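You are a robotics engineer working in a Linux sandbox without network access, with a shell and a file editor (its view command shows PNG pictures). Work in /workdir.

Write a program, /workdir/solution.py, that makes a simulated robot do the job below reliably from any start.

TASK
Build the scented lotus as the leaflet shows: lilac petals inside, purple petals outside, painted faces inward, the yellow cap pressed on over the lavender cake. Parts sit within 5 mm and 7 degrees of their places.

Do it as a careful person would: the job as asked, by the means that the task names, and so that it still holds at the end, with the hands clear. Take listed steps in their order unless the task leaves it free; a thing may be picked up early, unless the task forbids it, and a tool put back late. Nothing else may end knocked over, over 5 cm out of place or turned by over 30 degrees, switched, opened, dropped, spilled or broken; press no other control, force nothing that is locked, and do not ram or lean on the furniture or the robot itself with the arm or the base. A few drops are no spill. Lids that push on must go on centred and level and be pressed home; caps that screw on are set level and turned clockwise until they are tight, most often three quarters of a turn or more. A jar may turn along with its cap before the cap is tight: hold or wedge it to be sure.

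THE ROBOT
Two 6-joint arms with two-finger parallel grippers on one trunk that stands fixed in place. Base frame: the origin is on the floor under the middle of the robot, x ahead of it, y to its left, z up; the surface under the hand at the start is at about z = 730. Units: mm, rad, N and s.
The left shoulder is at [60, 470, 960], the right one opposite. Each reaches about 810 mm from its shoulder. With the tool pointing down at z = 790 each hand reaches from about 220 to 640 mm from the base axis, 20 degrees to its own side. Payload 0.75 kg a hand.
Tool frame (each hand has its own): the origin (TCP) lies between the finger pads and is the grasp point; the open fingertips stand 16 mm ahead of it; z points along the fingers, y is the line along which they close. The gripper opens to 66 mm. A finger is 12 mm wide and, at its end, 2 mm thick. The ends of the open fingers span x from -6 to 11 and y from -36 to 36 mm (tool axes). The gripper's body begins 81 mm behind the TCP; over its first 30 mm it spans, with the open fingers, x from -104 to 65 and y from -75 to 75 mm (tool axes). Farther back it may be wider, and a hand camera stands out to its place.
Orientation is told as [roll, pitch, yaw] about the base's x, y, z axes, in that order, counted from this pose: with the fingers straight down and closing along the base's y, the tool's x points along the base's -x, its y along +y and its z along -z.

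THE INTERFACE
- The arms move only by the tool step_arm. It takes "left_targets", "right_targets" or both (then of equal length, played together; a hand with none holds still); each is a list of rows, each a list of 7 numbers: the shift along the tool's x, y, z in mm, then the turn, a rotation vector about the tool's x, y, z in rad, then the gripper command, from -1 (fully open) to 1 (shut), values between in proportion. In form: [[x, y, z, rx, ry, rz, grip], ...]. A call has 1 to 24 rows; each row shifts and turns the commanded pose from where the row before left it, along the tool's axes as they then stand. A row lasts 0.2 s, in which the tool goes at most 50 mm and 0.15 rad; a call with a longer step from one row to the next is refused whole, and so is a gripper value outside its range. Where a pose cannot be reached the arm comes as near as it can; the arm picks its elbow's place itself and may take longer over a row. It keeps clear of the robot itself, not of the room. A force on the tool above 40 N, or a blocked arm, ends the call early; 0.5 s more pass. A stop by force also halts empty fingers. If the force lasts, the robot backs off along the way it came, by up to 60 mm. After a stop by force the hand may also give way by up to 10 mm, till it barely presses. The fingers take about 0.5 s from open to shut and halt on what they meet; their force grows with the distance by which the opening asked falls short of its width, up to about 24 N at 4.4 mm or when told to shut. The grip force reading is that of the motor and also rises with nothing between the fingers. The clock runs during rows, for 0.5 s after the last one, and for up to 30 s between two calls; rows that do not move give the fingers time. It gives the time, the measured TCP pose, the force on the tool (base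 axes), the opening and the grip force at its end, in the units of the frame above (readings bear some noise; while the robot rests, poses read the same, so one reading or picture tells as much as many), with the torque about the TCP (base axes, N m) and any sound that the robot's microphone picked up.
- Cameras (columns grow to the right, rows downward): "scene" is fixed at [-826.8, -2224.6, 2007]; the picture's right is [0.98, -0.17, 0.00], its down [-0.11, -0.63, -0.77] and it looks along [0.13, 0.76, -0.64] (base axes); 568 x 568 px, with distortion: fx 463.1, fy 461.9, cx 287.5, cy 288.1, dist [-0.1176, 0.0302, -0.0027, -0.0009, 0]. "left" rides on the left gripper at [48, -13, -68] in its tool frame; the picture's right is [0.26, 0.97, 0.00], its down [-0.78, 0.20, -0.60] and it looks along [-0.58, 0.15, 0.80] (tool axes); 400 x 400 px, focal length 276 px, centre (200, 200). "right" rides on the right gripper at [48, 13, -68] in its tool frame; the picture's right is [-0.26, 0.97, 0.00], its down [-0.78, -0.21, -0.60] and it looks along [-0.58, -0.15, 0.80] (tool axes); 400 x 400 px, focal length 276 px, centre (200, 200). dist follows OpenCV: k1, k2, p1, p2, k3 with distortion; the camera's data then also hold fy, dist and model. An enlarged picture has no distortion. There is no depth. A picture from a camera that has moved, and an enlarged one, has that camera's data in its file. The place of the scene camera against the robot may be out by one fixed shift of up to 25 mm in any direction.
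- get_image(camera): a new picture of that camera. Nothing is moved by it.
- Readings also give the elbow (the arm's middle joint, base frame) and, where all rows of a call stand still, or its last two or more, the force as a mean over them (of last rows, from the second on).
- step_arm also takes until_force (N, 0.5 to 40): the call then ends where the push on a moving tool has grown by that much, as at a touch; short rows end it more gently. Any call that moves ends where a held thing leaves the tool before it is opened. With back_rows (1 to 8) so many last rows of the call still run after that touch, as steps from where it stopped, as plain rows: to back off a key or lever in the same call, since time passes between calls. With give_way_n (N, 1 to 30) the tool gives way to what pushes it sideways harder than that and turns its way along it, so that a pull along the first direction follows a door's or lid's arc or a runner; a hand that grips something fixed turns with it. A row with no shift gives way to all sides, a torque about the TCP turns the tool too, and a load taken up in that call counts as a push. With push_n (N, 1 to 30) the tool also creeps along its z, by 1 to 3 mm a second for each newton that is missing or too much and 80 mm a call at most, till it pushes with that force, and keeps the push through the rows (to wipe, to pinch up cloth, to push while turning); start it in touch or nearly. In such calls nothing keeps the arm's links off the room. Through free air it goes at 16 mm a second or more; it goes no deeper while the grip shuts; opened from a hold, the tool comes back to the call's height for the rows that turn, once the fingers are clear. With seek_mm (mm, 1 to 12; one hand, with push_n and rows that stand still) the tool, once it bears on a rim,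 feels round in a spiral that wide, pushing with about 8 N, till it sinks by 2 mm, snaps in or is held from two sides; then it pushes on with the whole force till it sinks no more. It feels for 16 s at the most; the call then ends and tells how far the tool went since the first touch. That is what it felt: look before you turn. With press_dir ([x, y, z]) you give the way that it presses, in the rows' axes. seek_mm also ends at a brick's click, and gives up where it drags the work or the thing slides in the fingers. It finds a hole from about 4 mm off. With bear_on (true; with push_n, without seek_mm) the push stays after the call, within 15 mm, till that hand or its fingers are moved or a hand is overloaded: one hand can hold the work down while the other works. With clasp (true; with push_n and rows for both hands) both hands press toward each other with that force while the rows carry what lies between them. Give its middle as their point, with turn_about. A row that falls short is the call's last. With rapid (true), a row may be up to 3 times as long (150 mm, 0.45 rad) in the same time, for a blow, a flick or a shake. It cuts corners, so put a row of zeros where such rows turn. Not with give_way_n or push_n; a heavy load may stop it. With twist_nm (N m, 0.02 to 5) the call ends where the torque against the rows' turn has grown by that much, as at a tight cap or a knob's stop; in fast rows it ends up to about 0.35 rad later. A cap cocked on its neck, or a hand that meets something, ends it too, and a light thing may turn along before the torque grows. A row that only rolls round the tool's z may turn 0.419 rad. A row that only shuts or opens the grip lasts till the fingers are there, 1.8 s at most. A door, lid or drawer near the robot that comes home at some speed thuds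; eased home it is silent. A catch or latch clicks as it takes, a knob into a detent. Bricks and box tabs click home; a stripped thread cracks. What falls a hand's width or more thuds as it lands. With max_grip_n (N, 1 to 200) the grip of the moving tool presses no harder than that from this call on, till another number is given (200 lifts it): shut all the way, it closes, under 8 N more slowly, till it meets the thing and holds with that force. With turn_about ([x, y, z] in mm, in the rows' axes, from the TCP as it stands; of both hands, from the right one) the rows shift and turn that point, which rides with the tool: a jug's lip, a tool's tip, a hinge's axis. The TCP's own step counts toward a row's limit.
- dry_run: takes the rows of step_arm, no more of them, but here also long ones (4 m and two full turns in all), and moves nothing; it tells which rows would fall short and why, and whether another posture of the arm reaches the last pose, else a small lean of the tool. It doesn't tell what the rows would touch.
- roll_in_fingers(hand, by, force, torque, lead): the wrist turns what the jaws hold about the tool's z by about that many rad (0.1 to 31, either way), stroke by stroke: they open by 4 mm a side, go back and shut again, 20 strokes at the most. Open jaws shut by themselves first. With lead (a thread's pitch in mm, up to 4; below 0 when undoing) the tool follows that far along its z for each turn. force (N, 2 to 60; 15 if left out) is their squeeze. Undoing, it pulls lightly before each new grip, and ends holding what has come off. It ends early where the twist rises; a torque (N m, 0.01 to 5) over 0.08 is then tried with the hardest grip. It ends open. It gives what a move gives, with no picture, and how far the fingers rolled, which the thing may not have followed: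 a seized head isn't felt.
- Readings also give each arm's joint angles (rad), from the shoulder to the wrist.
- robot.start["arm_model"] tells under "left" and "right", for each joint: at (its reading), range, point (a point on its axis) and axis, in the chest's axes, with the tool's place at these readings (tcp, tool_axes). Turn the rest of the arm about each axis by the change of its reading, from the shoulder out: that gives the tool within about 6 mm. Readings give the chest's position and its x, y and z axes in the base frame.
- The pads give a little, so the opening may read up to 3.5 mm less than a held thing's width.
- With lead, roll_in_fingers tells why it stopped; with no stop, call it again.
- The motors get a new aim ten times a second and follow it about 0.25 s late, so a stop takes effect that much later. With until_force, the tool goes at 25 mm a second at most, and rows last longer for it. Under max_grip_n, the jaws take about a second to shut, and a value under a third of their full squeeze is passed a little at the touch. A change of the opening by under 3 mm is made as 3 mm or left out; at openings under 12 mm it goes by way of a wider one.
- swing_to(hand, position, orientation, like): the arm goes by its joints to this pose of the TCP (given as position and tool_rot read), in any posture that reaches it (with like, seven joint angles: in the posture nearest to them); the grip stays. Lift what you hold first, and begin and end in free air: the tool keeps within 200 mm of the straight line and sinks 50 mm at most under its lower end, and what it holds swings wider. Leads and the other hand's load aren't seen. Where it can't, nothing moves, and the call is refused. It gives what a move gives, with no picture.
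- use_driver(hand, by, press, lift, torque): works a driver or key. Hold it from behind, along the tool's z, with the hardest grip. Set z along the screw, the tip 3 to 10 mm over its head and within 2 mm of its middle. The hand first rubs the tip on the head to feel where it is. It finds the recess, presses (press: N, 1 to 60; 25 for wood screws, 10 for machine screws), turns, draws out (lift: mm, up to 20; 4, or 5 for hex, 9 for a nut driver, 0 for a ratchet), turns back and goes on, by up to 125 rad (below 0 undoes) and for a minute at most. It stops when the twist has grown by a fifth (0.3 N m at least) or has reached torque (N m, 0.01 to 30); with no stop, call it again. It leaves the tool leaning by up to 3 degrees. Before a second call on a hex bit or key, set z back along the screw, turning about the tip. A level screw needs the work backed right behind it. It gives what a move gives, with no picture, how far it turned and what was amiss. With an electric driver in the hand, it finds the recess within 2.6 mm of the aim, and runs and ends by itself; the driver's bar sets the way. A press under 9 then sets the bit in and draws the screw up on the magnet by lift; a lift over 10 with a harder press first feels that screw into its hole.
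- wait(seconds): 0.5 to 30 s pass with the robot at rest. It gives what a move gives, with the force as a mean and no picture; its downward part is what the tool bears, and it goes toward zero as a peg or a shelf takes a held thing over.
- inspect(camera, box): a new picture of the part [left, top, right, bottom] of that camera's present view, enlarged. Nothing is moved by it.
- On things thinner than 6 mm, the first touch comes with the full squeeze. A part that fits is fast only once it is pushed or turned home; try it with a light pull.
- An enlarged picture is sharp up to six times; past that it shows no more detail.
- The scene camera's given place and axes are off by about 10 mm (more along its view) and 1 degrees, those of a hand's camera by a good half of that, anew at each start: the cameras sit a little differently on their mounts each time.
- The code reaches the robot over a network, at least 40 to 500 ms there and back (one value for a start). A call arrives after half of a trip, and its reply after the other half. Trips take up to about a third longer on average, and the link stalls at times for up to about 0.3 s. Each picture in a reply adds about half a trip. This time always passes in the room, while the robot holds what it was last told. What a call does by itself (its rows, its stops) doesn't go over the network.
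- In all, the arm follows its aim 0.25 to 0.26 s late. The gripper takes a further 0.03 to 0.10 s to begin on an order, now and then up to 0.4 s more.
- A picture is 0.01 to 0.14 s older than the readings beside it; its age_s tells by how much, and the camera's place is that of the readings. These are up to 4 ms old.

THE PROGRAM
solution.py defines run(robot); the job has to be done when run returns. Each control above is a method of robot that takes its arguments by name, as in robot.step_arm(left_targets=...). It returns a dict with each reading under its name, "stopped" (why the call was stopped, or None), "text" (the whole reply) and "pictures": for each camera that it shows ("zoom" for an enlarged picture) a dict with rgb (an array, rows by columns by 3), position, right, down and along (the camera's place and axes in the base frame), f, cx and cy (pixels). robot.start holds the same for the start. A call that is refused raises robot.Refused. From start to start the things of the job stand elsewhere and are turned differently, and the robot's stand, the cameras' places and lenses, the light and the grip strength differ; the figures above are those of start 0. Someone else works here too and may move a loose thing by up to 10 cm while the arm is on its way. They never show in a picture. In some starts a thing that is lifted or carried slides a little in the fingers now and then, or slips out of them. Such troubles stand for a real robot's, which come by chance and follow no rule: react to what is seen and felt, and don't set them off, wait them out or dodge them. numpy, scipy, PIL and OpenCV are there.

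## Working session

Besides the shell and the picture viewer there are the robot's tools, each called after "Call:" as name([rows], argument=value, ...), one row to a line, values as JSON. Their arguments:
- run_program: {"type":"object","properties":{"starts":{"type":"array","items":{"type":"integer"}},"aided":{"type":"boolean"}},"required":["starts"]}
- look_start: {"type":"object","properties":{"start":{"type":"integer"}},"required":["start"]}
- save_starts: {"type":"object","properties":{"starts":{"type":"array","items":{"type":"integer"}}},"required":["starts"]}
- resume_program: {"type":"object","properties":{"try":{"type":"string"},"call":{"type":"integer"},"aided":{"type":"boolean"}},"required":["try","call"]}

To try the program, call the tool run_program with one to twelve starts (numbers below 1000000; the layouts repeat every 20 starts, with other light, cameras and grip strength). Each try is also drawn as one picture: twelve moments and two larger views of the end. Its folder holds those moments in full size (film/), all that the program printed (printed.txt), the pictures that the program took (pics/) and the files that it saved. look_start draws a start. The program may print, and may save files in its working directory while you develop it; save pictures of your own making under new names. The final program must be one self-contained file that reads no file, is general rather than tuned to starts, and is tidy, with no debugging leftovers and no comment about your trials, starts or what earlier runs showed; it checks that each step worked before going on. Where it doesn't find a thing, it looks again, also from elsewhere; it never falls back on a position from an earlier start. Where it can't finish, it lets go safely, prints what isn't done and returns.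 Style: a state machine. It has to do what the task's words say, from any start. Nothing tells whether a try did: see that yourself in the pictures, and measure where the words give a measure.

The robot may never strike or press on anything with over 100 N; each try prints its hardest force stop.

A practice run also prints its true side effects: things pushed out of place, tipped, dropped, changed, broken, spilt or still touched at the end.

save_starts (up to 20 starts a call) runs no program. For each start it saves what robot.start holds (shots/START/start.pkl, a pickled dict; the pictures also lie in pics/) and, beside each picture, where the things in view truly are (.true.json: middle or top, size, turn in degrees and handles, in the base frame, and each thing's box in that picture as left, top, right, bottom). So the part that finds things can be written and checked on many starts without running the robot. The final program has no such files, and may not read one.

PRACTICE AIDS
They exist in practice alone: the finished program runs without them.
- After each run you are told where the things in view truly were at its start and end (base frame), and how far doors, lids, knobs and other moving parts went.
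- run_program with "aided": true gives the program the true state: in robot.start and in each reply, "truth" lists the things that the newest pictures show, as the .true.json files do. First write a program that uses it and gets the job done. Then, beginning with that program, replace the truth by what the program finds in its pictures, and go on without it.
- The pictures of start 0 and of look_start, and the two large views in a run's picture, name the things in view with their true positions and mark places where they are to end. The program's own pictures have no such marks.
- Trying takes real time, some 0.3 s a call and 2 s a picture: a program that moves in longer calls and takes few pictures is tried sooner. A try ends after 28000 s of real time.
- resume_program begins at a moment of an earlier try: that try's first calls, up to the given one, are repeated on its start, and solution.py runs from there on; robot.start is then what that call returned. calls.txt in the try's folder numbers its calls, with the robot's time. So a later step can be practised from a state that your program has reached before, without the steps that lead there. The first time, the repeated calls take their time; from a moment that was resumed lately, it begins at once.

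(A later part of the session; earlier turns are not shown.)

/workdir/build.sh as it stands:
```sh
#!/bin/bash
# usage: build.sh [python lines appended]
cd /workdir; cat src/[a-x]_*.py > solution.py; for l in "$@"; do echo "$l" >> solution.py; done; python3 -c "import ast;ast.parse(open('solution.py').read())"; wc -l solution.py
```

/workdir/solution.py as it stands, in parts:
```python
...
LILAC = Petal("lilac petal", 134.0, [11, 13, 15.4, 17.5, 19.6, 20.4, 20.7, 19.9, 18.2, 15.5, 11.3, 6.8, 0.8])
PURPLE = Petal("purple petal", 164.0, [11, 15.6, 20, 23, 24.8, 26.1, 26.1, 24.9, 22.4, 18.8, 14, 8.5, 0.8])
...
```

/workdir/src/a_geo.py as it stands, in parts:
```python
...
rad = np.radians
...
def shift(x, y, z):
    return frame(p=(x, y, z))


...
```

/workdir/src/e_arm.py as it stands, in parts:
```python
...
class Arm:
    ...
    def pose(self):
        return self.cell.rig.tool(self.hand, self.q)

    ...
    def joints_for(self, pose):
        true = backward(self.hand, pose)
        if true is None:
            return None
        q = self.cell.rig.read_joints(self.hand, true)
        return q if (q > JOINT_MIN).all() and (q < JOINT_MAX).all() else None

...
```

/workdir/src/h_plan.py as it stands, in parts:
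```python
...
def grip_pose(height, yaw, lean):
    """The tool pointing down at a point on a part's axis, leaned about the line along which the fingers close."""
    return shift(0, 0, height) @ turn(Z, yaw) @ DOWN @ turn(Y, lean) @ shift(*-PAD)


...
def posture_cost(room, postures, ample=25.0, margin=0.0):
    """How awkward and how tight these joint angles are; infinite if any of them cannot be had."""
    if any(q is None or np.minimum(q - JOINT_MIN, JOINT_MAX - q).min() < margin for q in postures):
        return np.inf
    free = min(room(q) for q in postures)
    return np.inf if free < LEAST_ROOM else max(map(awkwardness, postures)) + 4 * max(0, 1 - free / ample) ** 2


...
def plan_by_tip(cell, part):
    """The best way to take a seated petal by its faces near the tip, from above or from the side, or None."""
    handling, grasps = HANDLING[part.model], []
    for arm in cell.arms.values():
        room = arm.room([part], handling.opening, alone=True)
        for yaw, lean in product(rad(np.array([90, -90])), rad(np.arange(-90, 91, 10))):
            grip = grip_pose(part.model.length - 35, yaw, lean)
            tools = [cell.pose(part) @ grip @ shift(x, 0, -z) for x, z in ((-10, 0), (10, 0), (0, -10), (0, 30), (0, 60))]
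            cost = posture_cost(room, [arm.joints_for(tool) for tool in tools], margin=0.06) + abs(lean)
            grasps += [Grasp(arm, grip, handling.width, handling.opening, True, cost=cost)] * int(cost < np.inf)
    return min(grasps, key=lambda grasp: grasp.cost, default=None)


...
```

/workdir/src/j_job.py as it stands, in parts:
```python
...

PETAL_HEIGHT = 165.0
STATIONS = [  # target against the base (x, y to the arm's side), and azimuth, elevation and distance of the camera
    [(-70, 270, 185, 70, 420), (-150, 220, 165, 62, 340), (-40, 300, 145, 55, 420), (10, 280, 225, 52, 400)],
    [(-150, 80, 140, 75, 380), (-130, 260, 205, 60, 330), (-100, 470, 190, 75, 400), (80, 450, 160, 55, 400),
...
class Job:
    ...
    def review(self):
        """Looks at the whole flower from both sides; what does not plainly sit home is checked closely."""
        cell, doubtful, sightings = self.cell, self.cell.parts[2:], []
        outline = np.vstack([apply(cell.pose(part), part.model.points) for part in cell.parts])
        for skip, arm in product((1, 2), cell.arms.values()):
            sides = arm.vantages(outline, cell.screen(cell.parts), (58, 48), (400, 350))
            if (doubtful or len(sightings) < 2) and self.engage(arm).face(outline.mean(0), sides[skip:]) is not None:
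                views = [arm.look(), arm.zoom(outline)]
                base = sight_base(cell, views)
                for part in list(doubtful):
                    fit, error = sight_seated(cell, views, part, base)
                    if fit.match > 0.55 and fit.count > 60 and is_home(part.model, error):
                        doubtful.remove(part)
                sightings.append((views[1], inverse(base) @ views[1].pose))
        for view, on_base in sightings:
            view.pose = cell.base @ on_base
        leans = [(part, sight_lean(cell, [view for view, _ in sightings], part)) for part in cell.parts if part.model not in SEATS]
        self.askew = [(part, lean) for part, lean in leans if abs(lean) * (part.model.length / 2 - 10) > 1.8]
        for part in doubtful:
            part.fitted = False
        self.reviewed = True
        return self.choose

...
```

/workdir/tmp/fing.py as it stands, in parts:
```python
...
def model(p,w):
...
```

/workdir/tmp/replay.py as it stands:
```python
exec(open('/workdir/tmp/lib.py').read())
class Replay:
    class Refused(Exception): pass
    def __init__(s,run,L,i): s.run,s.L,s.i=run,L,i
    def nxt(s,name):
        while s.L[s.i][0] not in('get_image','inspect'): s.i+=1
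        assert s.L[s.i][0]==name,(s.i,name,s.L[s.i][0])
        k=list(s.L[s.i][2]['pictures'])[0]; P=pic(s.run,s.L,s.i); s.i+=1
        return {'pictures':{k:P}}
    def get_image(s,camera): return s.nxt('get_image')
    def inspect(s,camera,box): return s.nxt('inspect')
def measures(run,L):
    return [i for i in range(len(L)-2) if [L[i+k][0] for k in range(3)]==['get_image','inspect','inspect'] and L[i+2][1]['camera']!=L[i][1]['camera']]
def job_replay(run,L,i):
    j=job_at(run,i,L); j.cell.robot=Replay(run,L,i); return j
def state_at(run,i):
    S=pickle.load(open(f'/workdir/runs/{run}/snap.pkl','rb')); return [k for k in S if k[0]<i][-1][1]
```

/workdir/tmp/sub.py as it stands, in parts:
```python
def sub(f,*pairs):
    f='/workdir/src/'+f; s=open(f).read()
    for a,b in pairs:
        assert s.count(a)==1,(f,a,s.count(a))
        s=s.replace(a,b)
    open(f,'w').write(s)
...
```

```bash
cd /workdir && cat tmp/p4.py; cat tmp/sub.py; cat src/e_arm.py
```

```text
exec(open('/workdir/tmp/replay.py').read())
for s in (166,157,159,162):
    run=f'029_start{s}'; L=load(run); j=job_at(run,len(L)-2,L); c=j.cell
    print(s,*[(round(heading(c.pose(p)[:,0])*57.3),g and (g.arm.hand[0],round(g.cost,1),round(np.degrees(np.arccos(-g.grip[2,2]))))) for p in c.parts[3:] for g in [plan_by_tip(c,p)]])
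L=load('029_start162'); c=Cell(FakeRobot(L[0][2])); a=c.arms['left']
for w in range(0,230,40): print(a.joints_for(shift(0,-w,0)@a.pose))
def sub(f,*pairs):
    f='/workdir/src/'+f; s=open(f).read()
    for a,b in pairs:
        assert s.count(a)==1,(f,a,s.count(a))
        s=s.replace(a,b)
    open(f,'w').write(s)
def cut(f,start,end,new):
    f='/workdir/src/'+f; s=open(f).read(); assert s.count(start)==1,(start,s.count(start)); a=s.index(start); b=s.index(end,a+1) if end else len(s)
    open(f,'w').write(s[:a]+new+s[b:])
# ------------------------------------------------------------------ motion

PAD = np.array([3.5, 0, 13.0])


class Setback(Exception):
    """A step did not work; the state machine decides what to do about it."""


def box_distances(points, boxes):
    outside = np.maximum(np.maximum(boxes[:, 0] - points[:, None], points[:, None] - boxes[:, 1]), 0)
    return np.sqrt((outside ** 2).sum(2))


def box_corners(boxes):
    picks = np.array([[i, j, k] for i in (0, 1) for j in (0, 1) for k in (0, 1)])
    return boxes[:, picks, np.arange(3)]


class Arm:
    """One arm, moved in calibrated coordinates, with its friction and droop led by the command."""

    def __init__(self, cell, hand):
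        self.cell, self.hand = cell, hand
        self.command = self.q
        self.grip = -1.0
        self.trim = np.zeros((2, 6))
        self.strain = np.zeros(6)
        self.load = None
        self.tone = np.full(3, 130.0)

    @property
    def other(self):
        return self.cell.arms[HANDS[self.hand == "left"]]

    @property
    def q(self):
        return np.array(self.cell.reading[self.hand + "_joint angles"])[[0, 1, 3, 4, 5, 6]]

    @property
    def opening(self):
        return self.cell.reading[self.hand + "_grip_width"]

    @property
    def pose(self):
        return self.cell.rig.tool(self.hand, self.q)

    @property
    def camera(self):
        return self.pose @ self.cell.rig.mount(self.hand)

    @property
    def resting(self):
        """The posture in which the arm waits, high up and on its own side."""
        return self.joints_for(shift(270, -SIDE[self.hand] * 330, 1090 + 60 * (self.load is not None)) @ DOWN)

    @property
    def body(self):
        return Fingers(self.opening), self.pose

    def joints_for(self, pose):
        true = backward(self.hand, pose)
        if true is None:
            return None
        q = self.cell.rig.read_joints(self.hand, true)
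        return q if (q > JOINT_MIN).all() and (q < JOINT_MAX).all() else None

    def joints_near(self, pose, pivot):
        """Joint angles for the pose, leaned towards the shoulder about the pivot as little as the reach demands."""
        axis = unit(np.cross(Z, SHOULDER[self.hand] - pivot))
        for angle in rad(np.arange(0, 30, 0.25)):
            q = self.joints_for(about(pivot, axis * angle) @ pose)
            if q is not None and q[2] > 0.45 and (JOINT_MAX - q).min() > 0.01:
                return q
        return None

    def nearest(self, pose, pivot):
        q = self.joints_near(pose, pivot)
        if q is None:
            raise Setback(f"the {self.hand} arm cannot reach its goal")
        return self.cell.rig.tool(self.hand, q)

    def compliance(self, point):
        """How far a point that rides with the tool yields to a force, in the base's axes."""
        lever = jacobian(self.hand, self.q, apply(self.pose, point))[:3]
        return lever / STIFFNESS @ lever.T

    # ----- room

    def outline(self, q):
        """Points on the hand, the forearm and what the hand holds."""
        tool, _, origins = chain(self.hand, self.cell.rig.true_joints(self.hand, q))
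        corners = box_corners(Fingers(self.opening).boxes(self.hand))
        points = np.vstack([corners.reshape(-1, 3), corners.mean(1)] + ([] if self.load is None else [self.load]))
        forearm = np.linspace(origins[2], origins[3], 8)[:, None] + 30 * np.vstack([np.eye(3), -np.eye(3)])
        return np.vstack([apply(tool, points), forearm.reshape(-1, 3)])

    def room(self, ignore=(), opening=None, alone=False):
        """A function that tells how much free room the arm has at given joint angles."""
        points = self.cell.obstacles(ignore)
        neighbour = self.other.outline(self.other.q)[:0 if alone else None]
        slack = np.r_[np.zeros(len(points)), np.full(len(neighbour), 25.0)]
        points = np.vstack([points, neighbour])
        boxes = Fingers(self.opening if opening is None else opening).boxes(self.hand)
        corners = box_corners(boxes).reshape(-1, 3)
        carried = np.zeros((0, 3)) if self.load is None else self.load
        floor = self.cell.rig.level + self.cell.unseen - 6 + np.r_[0.1 * np.maximum(-corners[:, 2], 0), np.zeros(len(carried))]

        def at(q):
            tool, _, origins = chain(self.hand, self.cell.rig.true_joints(self.hand, q))
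            local, hull = apply(inverse(tool), points), apply(tool, np.vstack([corners, carried]))
            near = np.linalg.norm(local + 60 * Z, axis=1) < 250
            gaps = [60.0, (hull[:, 2] - floor).min(), self.cell.wall - max(hull[:, 1].max(), origins[2:4, 1].max() + 35)]
            if near.any():
                gaps.append((box_distances(local[near], boxes).min(1) - slack[near]).min())
                if len(carried):
                    gaps.append((np.linalg.norm(local[near, None] - carried, axis=2).min(1) - slack[near]).min() - 4)
            link = origins[3] - origins[2]
            share = np.clip((points - origins[2]) @ link / (link @ link), 0, 1)
            gaps.append((np.linalg.norm(points - origins[2] - share[:, None] * link, axis=1) - slack).min(initial=99) - 35)
            return min(gaps)
        return at

    # ----- rows

    def _lead(self, q):
        """How far the command must lead each joint for it to move down (first row) or up."""
        lever, upper = hand_moment(self.hand, q), np.sin(q[1] + UPPER_BEND)
        down = np.array([-2.7, -26.5 - 27 * upper, -16, -6, -4.3, -3.5]) + lever * [0, -5, 2.4, -6, -7.2, 0]
        up = np.array([2.9, 2.5 - 9 * upper, -0.5, 6, 4.5, 4]) + lever * [0, -2.5, 4, -4, -4, 0]
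        return np.array([down, up]) / 1000 + self.trim

    def send(self, commands, **options):
        """Plays commanded joint angles, one a row."""
        steps = [q for a, b in zip([self.command, *commands], commands) for q in self.between(a, b, 47)]
        poses = [forward(self.hand, q) for q in [self.command, *steps]]
        rows = [[*map(float, gap(np.eye(4), inverse(a) @ b)), self.grip] for a, b in zip(poses, poses[1:])]
        for first in range(0, len(rows), 24):
            reply = self.cell.call("step_arm", **{self.hand + "_targets": rows[first:first + 24]}, **options)
            if reply["stopped"] or any("out of reach" in key for key in reply):
                self.anchor()
                raise Setback(f"the {self.hand} arm was stopped: {reply['stopped'] or 'out of reach'}")
        self.command = commands[-1]

    def anchor(self):
        """Makes the commanded pose known by setting it to where the arm stands."""
        self.command, self.strain = self.q + self._lead(self.q).mean(0), np.zeros(6)
        pose = forward(self.hand, self.command)
        angles = Rotation.from_matrix((pose @ DOWN)[:3, :3]).as_euler("xyz")
        self.cell.call("swing_to", hand=self.hand, position=pose[:3, 3].tolist(), orientation=angles.tolist(),
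                       like=np.insert(self.command, 2, 0).tolist())

    def follow(self, path, learn=False, force=NONE, point=NONE):
        """Moves through these joint angles, and ends with a point that rides with the tool pushing with a force."""
        path = [self.q, *path]
        strain = jacobian(self.hand, path[-1], apply(forward(self.hand, path[-1]), point))[:3].T @ force / STIFFNESS
        lead, sense, commands = self.command - self.strain - path[0], np.zeros(6), []
        for i, (a, b) in enumerate(zip(path, path[1:])):
            ahead = path[min(i + 4, len(path) - 1)] - path[max(0, min(i, len(path) - 5))]
            sense = np.where(np.abs(ahead) > 0.0007, np.sign(ahead), sense)
            down, up = self._lead(b)
            lead = np.where(sense > 0, up, np.where(sense < 0, down, np.clip(lead, down, up)))
            commands += [a + lead, b + lead][i > 0:]
        commands = commands + np.linspace(self.strain, strain, len(commands) + 1)[1:]
        self.strain = strain
        self.send([*commands, commands[-1]])
        if learn:
            self.trim += 0.15 * np.array([sense < 0, sense > 0]) * np.clip(path[-1] - self.q, -0.01, 0.01)

    def between(self, a, b, step=36.0):
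        """Joint angles from a to b, so close that the tool goes at most one step from each to the next."""
        poses = [forward(self.hand, q) for q in np.linspace(a, b, 7)]
        moves = np.array([gap(p, q) for p, q in zip(poses, poses[1:])])
        count = int(6 * max(np.linalg.norm(moves[:, :3], axis=1).max(), 330 * np.linalg.norm(moves[:, 3:], axis=1).max()) / step) + 1
        return list(np.linspace(a, b, count + 1)[1:])

    def line(self, start, goal, step, pivot=None):
        """Joint angles along a straight line between two tool poses; None if part of it is out of reach.

        With a pivot (tool axes) the tool may lean about that point where the line runs out of reach."""
        move = gap(start, goal)
        count = int(max(np.linalg.norm(move[:3]), 250 * np.linalg.norm(move[3:])) / step) + 1
        poses = [nudge(start, move * k / count) for k in range(1, count + 1)]
        path = [self.joints_for(p) if pivot is None else self.joints_near(p, apply(p, pivot)) for p in poses]
        return None if any(q is None for q in path) else path

    def slide(self, goal, step=12.0, pivot=None):
        path = self.line(self.pose, goal, step, pivot)
        if path is None:
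            raise Setback(f"the {self.hand} arm cannot reach along its line")
        self.follow(path)

    def settle(self, goal, point=(0, 0, 0), tolerance=(1.0, 1.0, 1.5), tries=4):
        """Nudges the tool until a point that rides with it is where the goal puts it (tolerance in tool axes)."""
        target = self.joints_for(goal)
        if target is None:
            raise Setback(f"the {self.hand} arm cannot reach its goal")
        for _ in range(tries):
            error = inverse(goal) @ self.pose
            if (np.abs(apply(error, np.array(point)) - point) < tolerance).all() and np.abs(target - self.q).max() < 0.014:
                return
            move = np.where(np.abs(target - self.q) > 0.0012, target - self.q, 0)
            self.follow(self.between(self.q, self.q + move / 2, 8) + self.between(self.q + move / 2, self.q + move, 8), True)

    def route(self, goal):
        """A path to the goal that keeps clear of everything known, rising on the way if it must."""
        room, start = self.room(), self.q
        ends = [(self.cell.rig.tool(self.hand, q), q, room(q) - 2) for q in (start, goal)]

        def clear(q, ample):
            tool = self.cell.rig.tool(self.hand, q)
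            return room(q) >= min(ample, *(free + 0.1 * np.linalg.norm(gap(tool, pose) * [1, 1, 1, 150, 150, 150]) for pose, _, free in ends))

        def raised(pose, q):
            straight = [self.joints_near(p, p[:3, 3]) for p in (lifted(pose, 70), pose @ shift(0, 0, -70), lifted(pose, 150))]
            folded = [np.clip(q + np.array([0, -1, -0.2, 0, 1.2, 0]) * a, JOINT_MIN, JOINT_MAX) for a in (0.3, 0.6)]
            return [[]] + [[v] for v in straight + folded if v is not None] + [[v, folded[1]] for v in straight[:2] if v is not None]

        detour = [np.r_[self.resting[:5], q[5]] for q in (start, goal)]
        options = [[start, *a, *via, *b[::-1], goal] for a, via, b in product(raised(*ends[0][:2]), ([], detour), raised(*ends[1][:2]))]
        options.sort(key=lambda stops: np.abs(np.diff(stops, axis=0)).dot([3, 3, 2, 1, 1, 0.3]).sum())
        checked = {}
        for ample, stops in product((22, 11), options):
            for a, b in zip(stops, stops[1:]):
                key = ample, a.tobytes(), b.tobytes()
                if key not in checked:
                    checked[key] = all(clear(q, ample) for q in self.between(a, b, 16))
                if not checked[key]:
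                    break
            else:
                return [q for a, b in zip(stops, stops[1:]) for q in self.between(a, b)]
        return None

    def go(self, goal):
        path = None if goal is None else self.route(goal)
        if path is None:
            raise Setback(f"the {self.hand} arm finds no free way")
        self.play(path)

    def play(self, path):
        """Follows a route, starting and ending gently."""
        steps, goal = [self.q, *path], path[-1]
        self.follow([0.6 * steps[0] + 0.4 * steps[1], *path[:-1], 0.5 * (steps[-2] + goal), 0.15 * steps[-2] + 0.85 * goal, goal])

    def draw_in(self):
        """Brings a hand that stands far out to its side, where it may be in a niche, straight in without turning it."""
        outside = -SIDE[self.hand] * self.pose[1, 3] - 480
        if outside > 10:
            line = [shift(0, SIDE[self.hand] * way, 0) @ self.pose for way in np.arange(10, outside, 10)]
            self.follow([self.q, *takewhile(lambda q: q is not None, map(self.joints_for, line))])

    def lay_down(self):
        """Lowers what the hand holds to the board and lets go of it."""
        drop = apply(self.pose, self.load)[:, 2].min() - self.cell.rig.level
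        room, path = self.room(), self.line(self.pose, lifted(self.pose, -drop), 6, PAD) or []
        path = list(takewhile(lambda q: room(q) > 0, path))
        if path:
            self.follow(path)
        self.set_opening(min(self.opening + 12, 66))
        self.load = None
        self.slide(self.pose @ shift(0, 0, -70), 10, PAD)

    def set_opening(self, width):
        self.grip = float(np.clip(1 - width / 33.0, -1, 1))
        self.send([self.command] * 4)

    def shut(self, force):
        self.grip = 1.0
        self.send([self.command] * (4 if force > 100 else 9), max_grip_n=force)

    def relax(self):
        """Takes the push off the joints, leaving the tool where it is."""
        start, self.strain = self.command, np.zeros(6)
        self.send(list(np.linspace(start, self.q + self._lead(self.q).mean(0), 4)[1:]))

    # ----- looking

    def view_joints(self, target, azimuth, elevation, distance, room, pixel=(200, 115)):
        """The easiest free posture in which the camera sees the target from the given side."""
        sight = -direction(azimuth, elevation)
        mount = self.cell.rig.mount(self.hand)
        aimed = rotation(swing(mount[:3, :3] @ unit(np.array([pixel[0] - 200, pixel[1] - 200, 276.0])), sight))
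        options = []
        for roll in np.arange(0, 2 * np.pi, 0.2):
            R = rotation(sight * roll) @ aimed
            q = self.joints_for(frame(R, target - sight * distance - R @ mount[:3, 3]))
            if q is not None and q[2] > 0.5 and q[4] > 0.35:
                options.append((0.5 * abs(q[3]) + 0.25 * np.abs(q - self.q).sum() + 2 * R[2, 2], q))
        return next((q for _, q in sorted(options, key=lambda o: o[0]) if room(q) > 25), None)

    def taking_in(self, pose, point):
        """The tool pose, shifted as far as it takes for the camera to have the point well inside its picture."""
        for aside in range(0, 49, 6):
            shifted = self.nearest(pose @ shift(aside, 0, 0), apply(pose, PAD + aside * X))
            local = apply(inverse(shifted @ self.cell.rig.mount(self.hand)), point)
            if local[1] / local[2] > -0.48:
                break
        return shifted

    def vantages(self, points, hidden, elevations, distances, normal=None):
        """Sides (azimuth, elevation, distance) from which the points, or a face with this normal, show best."""
        def blindness(side):
            way = direction(*side[:2])
            return hidden(points, middle + side[2] * way).mean() + (0 if normal is None else (1 - abs(way @ normal)) ** 1.5)

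        middle = points.mean(0)
        towards = heading(SHOULDER[self.hand] - middle)
        sides = [(towards + rad(a), rad(e), d) for d in distances for e in elevations for a in (0, 35, -35, 70, -70, 105, -105, 140, -140)]
        return sorted(sides, key=lambda side: round(8 * blindness(side)))

    def face(self, target, sides):
        """Goes to the first of the sides that can be had and tells the direction from the target to the camera."""
        room = self.room()
        for side in sides:
            q = self.view_joints(target, *side, room)
            if q is not None and self.route(q) is not None:
                self.go(q)
                return direction(*side[:2])
        return None

    def view(self, picture, q=None, opening=None):
        tool = self.cell.rig.tool(self.hand, self.q if q is None else q)
        view = View(picture, tool @ self.cell.rig.mount(self.hand), self.tone)
        fingers = Fingers(self.opening if opening is None else opening)
        for side in (1, -1):
            view.cover(apply(tool, np.vstack([fingers.corners(side, 0), fingers.corners(side, 62)])), int(1 + view.f / 140))
        return view

    def look(self):
        return self.view(self.cell.robot.get_image(camera=self.hand)["pictures"][self.hand])

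    def zoom(self, points, margin=12):
        """An enlarged view of the points."""
        local = apply(inverse(self.camera), points)
        pixels = np.clip(local[:, :2] / np.maximum(local[:, 2:], 1) * 276 + 200, 0, 400)
        size = int(np.clip(np.ptp(pixels, axis=0).max() + 2 * margin, 67, 400))
        corner = np.clip((pixels.min(0) + pixels.max(0) - size) / 2, 0, 400 - size).astype(int)
        box = [*corner.tolist(), *(corner + size).tolist()]
        return self.view(self.cell.robot.inspect(camera=self.hand, box=box)["pictures"]["zoom"])
```

```bash
cd /workdir && cat src/f_cell.py src/g_find.py
```

```text
# -------------------------------------------------------- the robot's world

TABLE = 730.0
ORDER = [CUP, CAKE, CAP] + [LILAC] * 5 + [PURPLE] * 5


class Part:
    """A part of the kit. Once found it has a place (a standing petal also a holder) or, on the base, a seat.

    It is fitted when it has been seen to sit home in a seat that is meant for it."""

    def __init__(self, model):
        self.model, self.fitted = model, False
        self.place = self.holder = self.seat = None


class Cell:
    """The link to the robot, the calibration and what is known of the things."""

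    def __init__(self, robot):
        self.robot, self.reading = robot, robot.start
        self.rig = Rig(TABLE + 9)
        self.base, self.base_lost = None, False
        self.parts = [Part(model) for model in ORDER]
        self.holders = []
        self.leaflet, self.wall = np.zeros((0, 3)), 620.0
        self.unseen = 165.0
        self.arms = {hand: Arm(self, hand) for hand in HANDS}

    def call(self, control, **arguments):
        try:
            self.reading = getattr(self.robot, control)(**arguments)
        except self.robot.Refused as refusal:
            raise Setback(f"{control} was refused: {refusal}")
        return self.reading

    def lay_out(self, middle):
        """Places the leaflet behind, and the wall beside, the middle of the work."""
        self.leaflet = middle + np.array([[160 + 0.36 * z, y, z] for y in range(-300, 301, 20) for z in range(0, 261, 20)])
        self.wall = middle[1] + 590

    def pose(self, part):
        return part.place if part.seat is None else self.base @ part.seat

    def standing(self, ignore=()):
        """The model and pose of each part that is found and not in a hand."""
        return [(part.model, self.pose(part)) for part in self.parts if part not in ignore and self.pose(part) is not None]

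    def built(self):
        return [part for part in self.parts if part.fitted]

    def riders(self):
        return [part for part in self.parts if part.seat is not None]

    def loose(self, model):
        return [part for part in self.parts if part.model is model and not part.fitted and self.pose(part) is not None]

    def missing(self):
        return [part for part in self.parts if self.pose(part) is None]

    def is_taken(self, seat, parts):
        return any(np.linalg.norm((part.seat - seat)[:3, 3]) < 25 for part in parts if isinstance(part.model, Petal))

    def add_petal(self, model, pose):
        """Notes a petal seen standing in a holder, unless it is known already or none of its kind is missing."""
        distances = [np.linalg.norm((pose - holder)[:2, 3]) for holder in self.holders]
        index = int(np.argmin(distances)) if min(distances, default=99) < 30 else len(self.holders)
        part = next((part for part in self.missing() if part.model is model), None)
        if part is not None and index not in [other.holder for other in self.parts]:
            part.place, part.holder = pose, index
            self.holders[index:index + 1] = [level_pose(pose, self.rig.level)]

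    def obstacles(self, ignore=()):
        """Points on everything known. Parts, sockets (by number) and the 'disc' can be left out."""
        groups = [self.leaflet] + [apply(pose, model.points) for model, pose in self.standing(ignore)]
        groups += [apply(pose, HOLDER.points) for pose in self.holders]
        if self.base is not None:
            pieces = [("disc", BASE.disc_points), *enumerate(BASE.socket_points)]
            groups += [apply(self.base, points) for name, points in pieces if name not in ignore]
        return np.vstack(groups)

    def screen(self, ignore=(), extra=()):
        """A function that tells which points the parts (and extra bodies) hide from an eye."""
        bodies = [(model, inverse(pose)) for model, pose in [*self.standing(ignore), *extra]]

        def hidden(points, eye):
            covered = np.zeros(len(points), bool)
            for model, back in bodies:
                covered |= model.covers(apply(back, points), apply(back, eye))
            return covered
        return hidden


def calibrate_mount(arm, picture):
    """Finds the camera's true place on the hand from the fingers in its picture."""
    view, fingers = View(picture, MOUNT[arm.hand]), Fingers(arm.opening)
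    edges = fingers.edges(None)
    _, _, normals, side = image_normals(view, edges)
    outward = 3 * normals * side[:, None]
    shifts = np.mgrid[-18:19, -12:13, -18:19:2].reshape(3, -1).T
    pixels = view.project(edges[None, ::2, :3] + shifts[:, None])
    shade = cv2.GaussianBlur(np.log(view.channels[..., 0] + 15), (0, 0), 1.0)
    score = np.clip(sample(shade, pixels + outward[::2]) - sample(shade, pixels - outward[::2]), -0.3, 0.5).mean(1)
    fit = Fit([view], fingers, shift(*shifts[score.argmax()]), [6] * 3 + [0.008] * 3, [1, 0.7, 0.5, 0.3, 0.2])
    if fit.match < 0.6:
        return False
    mount = inverse(fit.pose) @ MOUNT[arm.hand]
    carry = np.block([[np.eye(3), skew(mount[:3, 3])], [np.zeros((3, 3)), np.eye(3)]])
    covariance = np.linalg.inv(fit.info + 1e-6 * np.eye(6)) + np.diag([0.15] * 3 + [0.002] * 3) ** 2
    arm.cell.rig.add_mount(arm.hand, mount, carry.T @ np.linalg.inv(covariance) @ carry)
    return True


def greenness(view):
    r, g, b = np.moveaxis(cv2.GaussianBlur(view.rgb, (0, 0), 1.2), 2, 0) + 4
    return np.clip((g / np.maximum(r, b) - 1.08) / 0.12, 0, 1)


def spot_base(views, level):
    """The middle of a green disc of the base's size, and how well it shows."""
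    grid = np.mgrid[100:900:5, -500:500:5].transpose(1, 2, 0)
    points = np.dstack([grid, np.full(grid.shape[:2], level + BASE.FLOOR)])
    votes = sum(view.shows(points) * (2 * sample(greenness(view), view.project(points)) - 1) for view in views)
    radius = 5 * np.hypot(*np.mgrid[-25:26, -25:26])
    kernel = np.where(radius < BASE.RADIUS, 1.0, -0.5 * (radius < 125)) / (radius < BASE.RADIUS).sum()
    score = cv2.filter2D(np.clip(votes, -1, 1), -1, kernel, borderType=cv2.BORDER_CONSTANT)
    score -= cv2.filter2D(np.clip(votes, -1, 0), -1, np.minimum(kernel, 0), borderType=cv2.BORDER_CONSTANT) * 0.7
    best = np.unravel_index(score.argmax(), score.shape)
    return np.r_[grid[best], level], score[best]


def base_outline(pose):
    return apply(pose, np.vstack([circle(BASE.RADIUS, z, (0, 0), (0, 0), count=12)[:, :3] for z in (0, 45)]))


def about_eye(view, pose, slide, swing):
    """Covariance of a thing's seeming pose when the camera's own place and aim are unsure."""
    carry = np.block([[np.eye(3), -skew(pose[:3, 3] - view.eye)], [np.zeros((3, 3)), np.eye(3)]])
    return carry @ np.diag([slide ** 2] * 3 + [swing ** 2] * 3) @ carry.T


def search_base(view, level, hidden=None):
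    """The base's pose in one picture, with nothing known beforehand."""
    centre, score = spot_base([view], level)
    if score < 0.35:
        return None
    spread = about_eye(view, shift(*centre), 15, 0.05) + np.diag([0, 0, 0, 0, 0, 0.01])
    fits = [Fit([view], BASE, shift(*centre) @ turn(Z, rad(a)), spread, [7, 5, 4, 3, 2, 1.5, 1], hidden) for a in range(0, 72, 12)]
    return max(fits, key=lambda fit: fit.match)


def calibrate_on_base(arm, view):
    """Finds the base in the view, measures it on an enlarged picture and hands that to the calibration."""
    rig, fit = arm.cell.rig, None
    if any(sighting[0] == arm.hand for sighting in rig.sightings):
        fit = Fit([view], BASE, rig.base(), about_eye(view, rig.base(), 10, 0.04), [6, 5, 4, 3, 2, 1.5, 1])
    if fit is None or fit.match < 0.55:
        fit = search_base(view, rig.level)
    if fit is None or fit.match < 0.5:
        return False
    pose = same_way(fit.pose, rig.base()) if rig.places else fit.pose
    close = arm.zoom(base_outline(pose))
    fit = Fit([close], BASE, pose, about_eye(close, pose, 10, 0.04), [1.5, 1, 0.7, 0.5, 0.35])
    log("calib", arm.hand, fit.match, fit.pose[:3, 3])
    if fit.match < 0.5:
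        return False
    if not rig.places:
        rig.new_place(fit.pose)
    covariance = np.linalg.inv(fit.info + 1e-6 * np.eye(6)) + np.diag([0.2] * 3 + [0.0015] * 3) ** 2
    rig.add_sighting(arm.hand, arm.q, inverse(close.pose) @ fit.pose, covariance)
    return True


# ----------------------------------------------------------- finding parts

def ramp(value, low, high):
    return np.clip((value - low) / (high - low), 0, 1)


def board_tone(views, base):
    """The colour in which a camera shows the grey board round the base."""
    ring = apply(base, np.vstack([circle(r, 0, UP, UP, count=40)[:, :3] for r in (125, 140)]))
    return np.median(np.vstack([sample(view.rgb, view.project(ring))[view.shows(ring)] for view in views]), 0)


def tints(view):
    """Per pixel: brightness of the weaker of green and blue, and red and blue against green."""
    r, g, b = np.moveaxis((cv2.GaussianBlur(view.rgb, (0, 0), 0.6) + 3) / (view.tone + 3).astype(np.float32), 2, 0)
    return np.minimum(g, b), np.log(r / g), np.log(b / g)


def colour_mask(view, model):
    """How much each pixel looks like the part, from 0 to 1. Both kinds of petal share one mask."""
    white, red, blue = tints(view)
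    if model is CUP:
        neutral = ramp(-np.abs(red - 0.04), -0.22, -0.14) * ramp(-np.abs(blue + 0.08), -0.28, -0.18) * ramp(white, 0.3, 0.4) * view.free
        relief = cv2.morphologyEx(np.log(white), cv2.MORPH_GRADIENT, np.ones((3, 3))) * cv2.erode(neutral, np.ones((5, 5)))
        relief *= ramp(cv2.dilate(white, np.ones((5, 5))), 0.7, 0.95)
        return ramp(cv2.GaussianBlur(ramp(relief, 0.12, 0.3), (0, 0), view.f / 80), 0.06, 0.25) * neutral
    if model is CAP:
        return ramp(-blue, 0.7, 0.95) * ramp(red, -0.1, 0.05) * ramp(-red, -0.5, -0.35)
    if model is CAKE:
        return ramp(blue, 0.12, 0.28) * ramp(blue - red, 0.03, 0.13)
    petal = ramp(blue, 0.0, 0.15) * ramp(red, 0.12, 0.25) * ramp(red - blue, -0.14, -0.04)
    return cv2.morphologyEx(petal, cv2.MORPH_CLOSE, np.ones((5, 5)))


def peaks(spots, scores, least, apart, most):
    """Indices of the best spots that lie well apart."""
    chosen, scores = [], scores.copy()
    while len(chosen) < most and scores.max(initial=least) > least:
        chosen.append(scores.argmax())
        scores[np.linalg.norm(spots - spots[chosen[-1]], axis=1) < apart] = least
    return chosen


def floor_grid(centre, half, step=3.0):
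    xs, ys = (np.arange(-h, h + 1, step) for h in half)
    return centre + np.stack(np.broadcast_arrays(xs[:, None], ys, 0.0), 2)


def round_candidates(views, model, grid, heights=(15,)):
    """Points over the grid at which the pictures show a patch of the part's colour and size: (score, point), best first."""
    ring = np.array([direction(a)[:2] for a in np.arange(12) * np.pi / 6])
    middles = np.vstack([grid + height * Z for height in heights])
    total, seen = np.zeros(middles.shape[:2]), np.zeros(middles.shape[:2])
    for view in views:
        mask, score, shown = colour_mask(view, model), np.zeros(total.shape), view.shows(middles)
        size = view.f / np.maximum(apply(inverse(view.pose), middles[shown])[:, None, 2:], 1) * ring
        inner, outer = (sample(mask, view.project(middles[shown])[:, None] + r * size) for r in (0.6 * model.radius, 1.2 * model.radius + 9))
        score[shown] = np.sort(inner - outer, 1)[:, 2:8].mean(1)
        total += 0.3 * score + 0.7 * cv2.dilate(score, np.ones((5, 5))) * shown
        seen += shown
    spots, scores = middles.reshape(-1, 3), (total / (seen + 0.6)).ravel()
    best = peaks(spots, scores, 0.25, 45, 4)
    near = [(np.linalg.norm(spots - spots[i], axis=1) < 25) & (scores > scores[i] - 0.04) for i in best]
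    return [(scores[i], spots[plateau].mean(0)) for i, plateau in zip(best, near)]


def mask_share(views, masks, points):
    """For each row of points the share that falls on the masks, over all pictures that show them."""
    total, seen = np.zeros(len(points)), np.zeros(len(points))
    for view, mask in zip(views, masks):
        shown = view.shows(points)
        total += (sample(mask, view.project(points)) * shown).sum(1)
        seen += shown.sum(1)
    return total / (seen + 0.2 * points.shape[1])


def petal_candidates(views, grid):
    """Upright petals whose outline fits the patches of petal colour: (model, pose, score)."""
    masks = [colour_mask(view, LILAC) for view in views]
    depths = [mask * ramp(tints(view)[1], 0.5, 0.7) for view, mask in zip(views, masks)]
    spots = grid.reshape(-1, 3) + Holder.SEAT[:3, 3]
    spine = np.linspace(35, 115, 6)[:, None] * Z
    spots = spots[mask_share(views, masks, spots[:, None] + spine) > 0.4]
    purple = mask_share(views, depths, spots[:, None] + spine) > 0.2
    yaws, found = rad(np.arange(0, 180, 20)), []
    for model, own in ((LILAC, spots[~purple]), (PURPLE, spots[purple])):
        heights = np.linspace(30, model.length - 12, 8)
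        inside = np.array([[0, k * model.half_width(z), z] for z in heights for k in (-0.75, 0, 0.75)])
        outside = np.array([[0, k * (model.half_width(z) + 7), z] for z in heights for k in (-1, 1)] +
                           [[0, y, z] for y in (-8, 0, 8) for z in (2, model.length + 12)])
        inner, outer = (np.array([mask_share(views, masks, own[:, None] + apply(turn(Z, yaw), p)) for yaw in yaws])
                        for p in (inside, outside))
        scores = inner - 0.8 * outer
        found += [(model, shift(*own[i]) @ turn(Z, yaws[scores[:, i].argmax()]), scores[:, i].max())
                  for i in peaks(own, scores.max(0), 0.3, 35, 8)]
    return found
```

```bash
cd /workdir && cat > tmp/e1.py <<'EOF'
exec(open('/workdir/tmp/sub.py').read())
sub('h_plan.py',('''        for yaw, lean in product(rad(np.array([90, -90])), rad(np.arange(-90, 91, 10))):
            grip = grip_pose(part.model.length - 35, yaw, lean)
            tools = [cell.pose(part) @ grip @ shift(x, 0, -z) for x, z in ((-10, 0), (10, 0), (0, -10), (0, 30), (0, 60))]
            cost = posture_cost(room, [arm.joints_for(tool) for tool in tools], margin=0.06) + abs(lean)
''','''        for yaw, lean, depth in product(rad(np.array([90, -90])), rad(np.arange(-110, 111, 5)), (35, 25, 50)):
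            grip = grip_pose(part.model.length - depth, yaw, lean)
            tools = [cell.pose(part) @ grip @ shift(x, 0, -z) for x, z in ((-8, 0), (8, 0), (0, -8), (0, 30), (0, 60))]
            cost = posture_cost(room, [arm.joints_for(tool) for tool in tools], margin=0.04) + abs(lean) + abs(depth - 35) / 20
'''))
EOF
python3 tmp/e1.py && ./build.sh && time python3 tmp/p4.py
```

```text
2414 solution.py
166 (-72, ('r', np.float64(2.4), 30)) (-144, ('l', np.float64(1.8), 25)) (72, ('l', np.float64(1.2), 20)) (144, ('l', np.float64(0.2), 0)) (0, None) (108, ('l', np.float64(0.1), 0)) (180, ('r', np.float64(0.1), 0)) (-108, ('r', np.float64(0.1), 0)) (36, ('l', np.float64(1.5), 65)) (-36, ('r', np.float64(2.0), 70))
157 (-72, ('r', np.float64(5.0), 40)) (-144, ('l', np.float64(0.1), 0)) (144, ('l', np.float64(0.1), 0)) (72, ('l', np.float64(0.0), 0)) (0, ('l', np.float64(4.1), 35)) (108, ('l', np.float64(0.1), 0)) (-180, ('l', np.float64(0.2), 0)) (36, ('l', np.float64(0.9), 35)) (-36, ('r', np.float64(2.8), 75)) (-108, ('r', np.float64(0.1), 0))
159 (-144, ('r', np.float64(0.1), 0)) (-72, ('r', np.float64(0.3), 10)) (72, ('l', np.float64(0.1), 5)) (144, ('l', np.float64(0.1), 0)) (0, ('l', np.float64(5.4), 40)) (-108, ('r', np.float64(0.2), 5)) (108, ('l', np.float64(0.2), 5)) (-180, ('l', np.float64(0.1), 0)) (36, ('l', np.float64(0.8), 35)) (-36, ('r', np.float64(1.0), 40))
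162 (0, None) (72, ('l', np.float64(0.2), 5)) (-144, ('l', np.float64(0.3), 10)) (-72, ('r', np.float64(1.9), 25)) (144, ('l', np.float64(0.1), 0)) (-108, ('r', np.float64(0.2), 0)) (180, ('l', np.float64(0.1), 0)) (-36, ('r', np.float64(1.5), 60)) (108, ('l', np.float64(0.1), 0)) (36, ('l', np.float64(1.0), 45))
[-1.03 -0.28  1.74  0.    1.7  -1.03]
[-0.94 -0.39  1.84  0.    1.71 -0.94]
[-0.83 -0.49  1.91  0.    1.74 -0.83]
[-0.68 -0.58  1.97  0.01  1.77 -0.68]
[-0.49 -0.65  2.01  0.01  1.8  -0.48]
[-0.24 -0.7   2.04  0.01  1.82 -0.24]
real	0m35.690s
user	0m31.689s
sys	0m4.144s
```

```bash
cd /workdir && cat > tmp/e1.py <<'EOF'
exec(open('/workdir/tmp/sub.py').read())
sub('j_job.py',('''if abs(lean) * (part.model.length / 2 - 10) > 1.8]''','''if abs(lean) > MOST_LEAN[part.model]]'''),
('''PETAL_HEIGHT = 165.0
''','''PETAL_HEIGHT = 165.0
MOST_LEAN = {LILAC: rad(2.6), PURPLE: rad(1.5)}
'''))
EOF
python3 tmp/e1.py && ./build.sh && cp solution.py tmp/solution_036.py
```

```text
2415 solution.py
```

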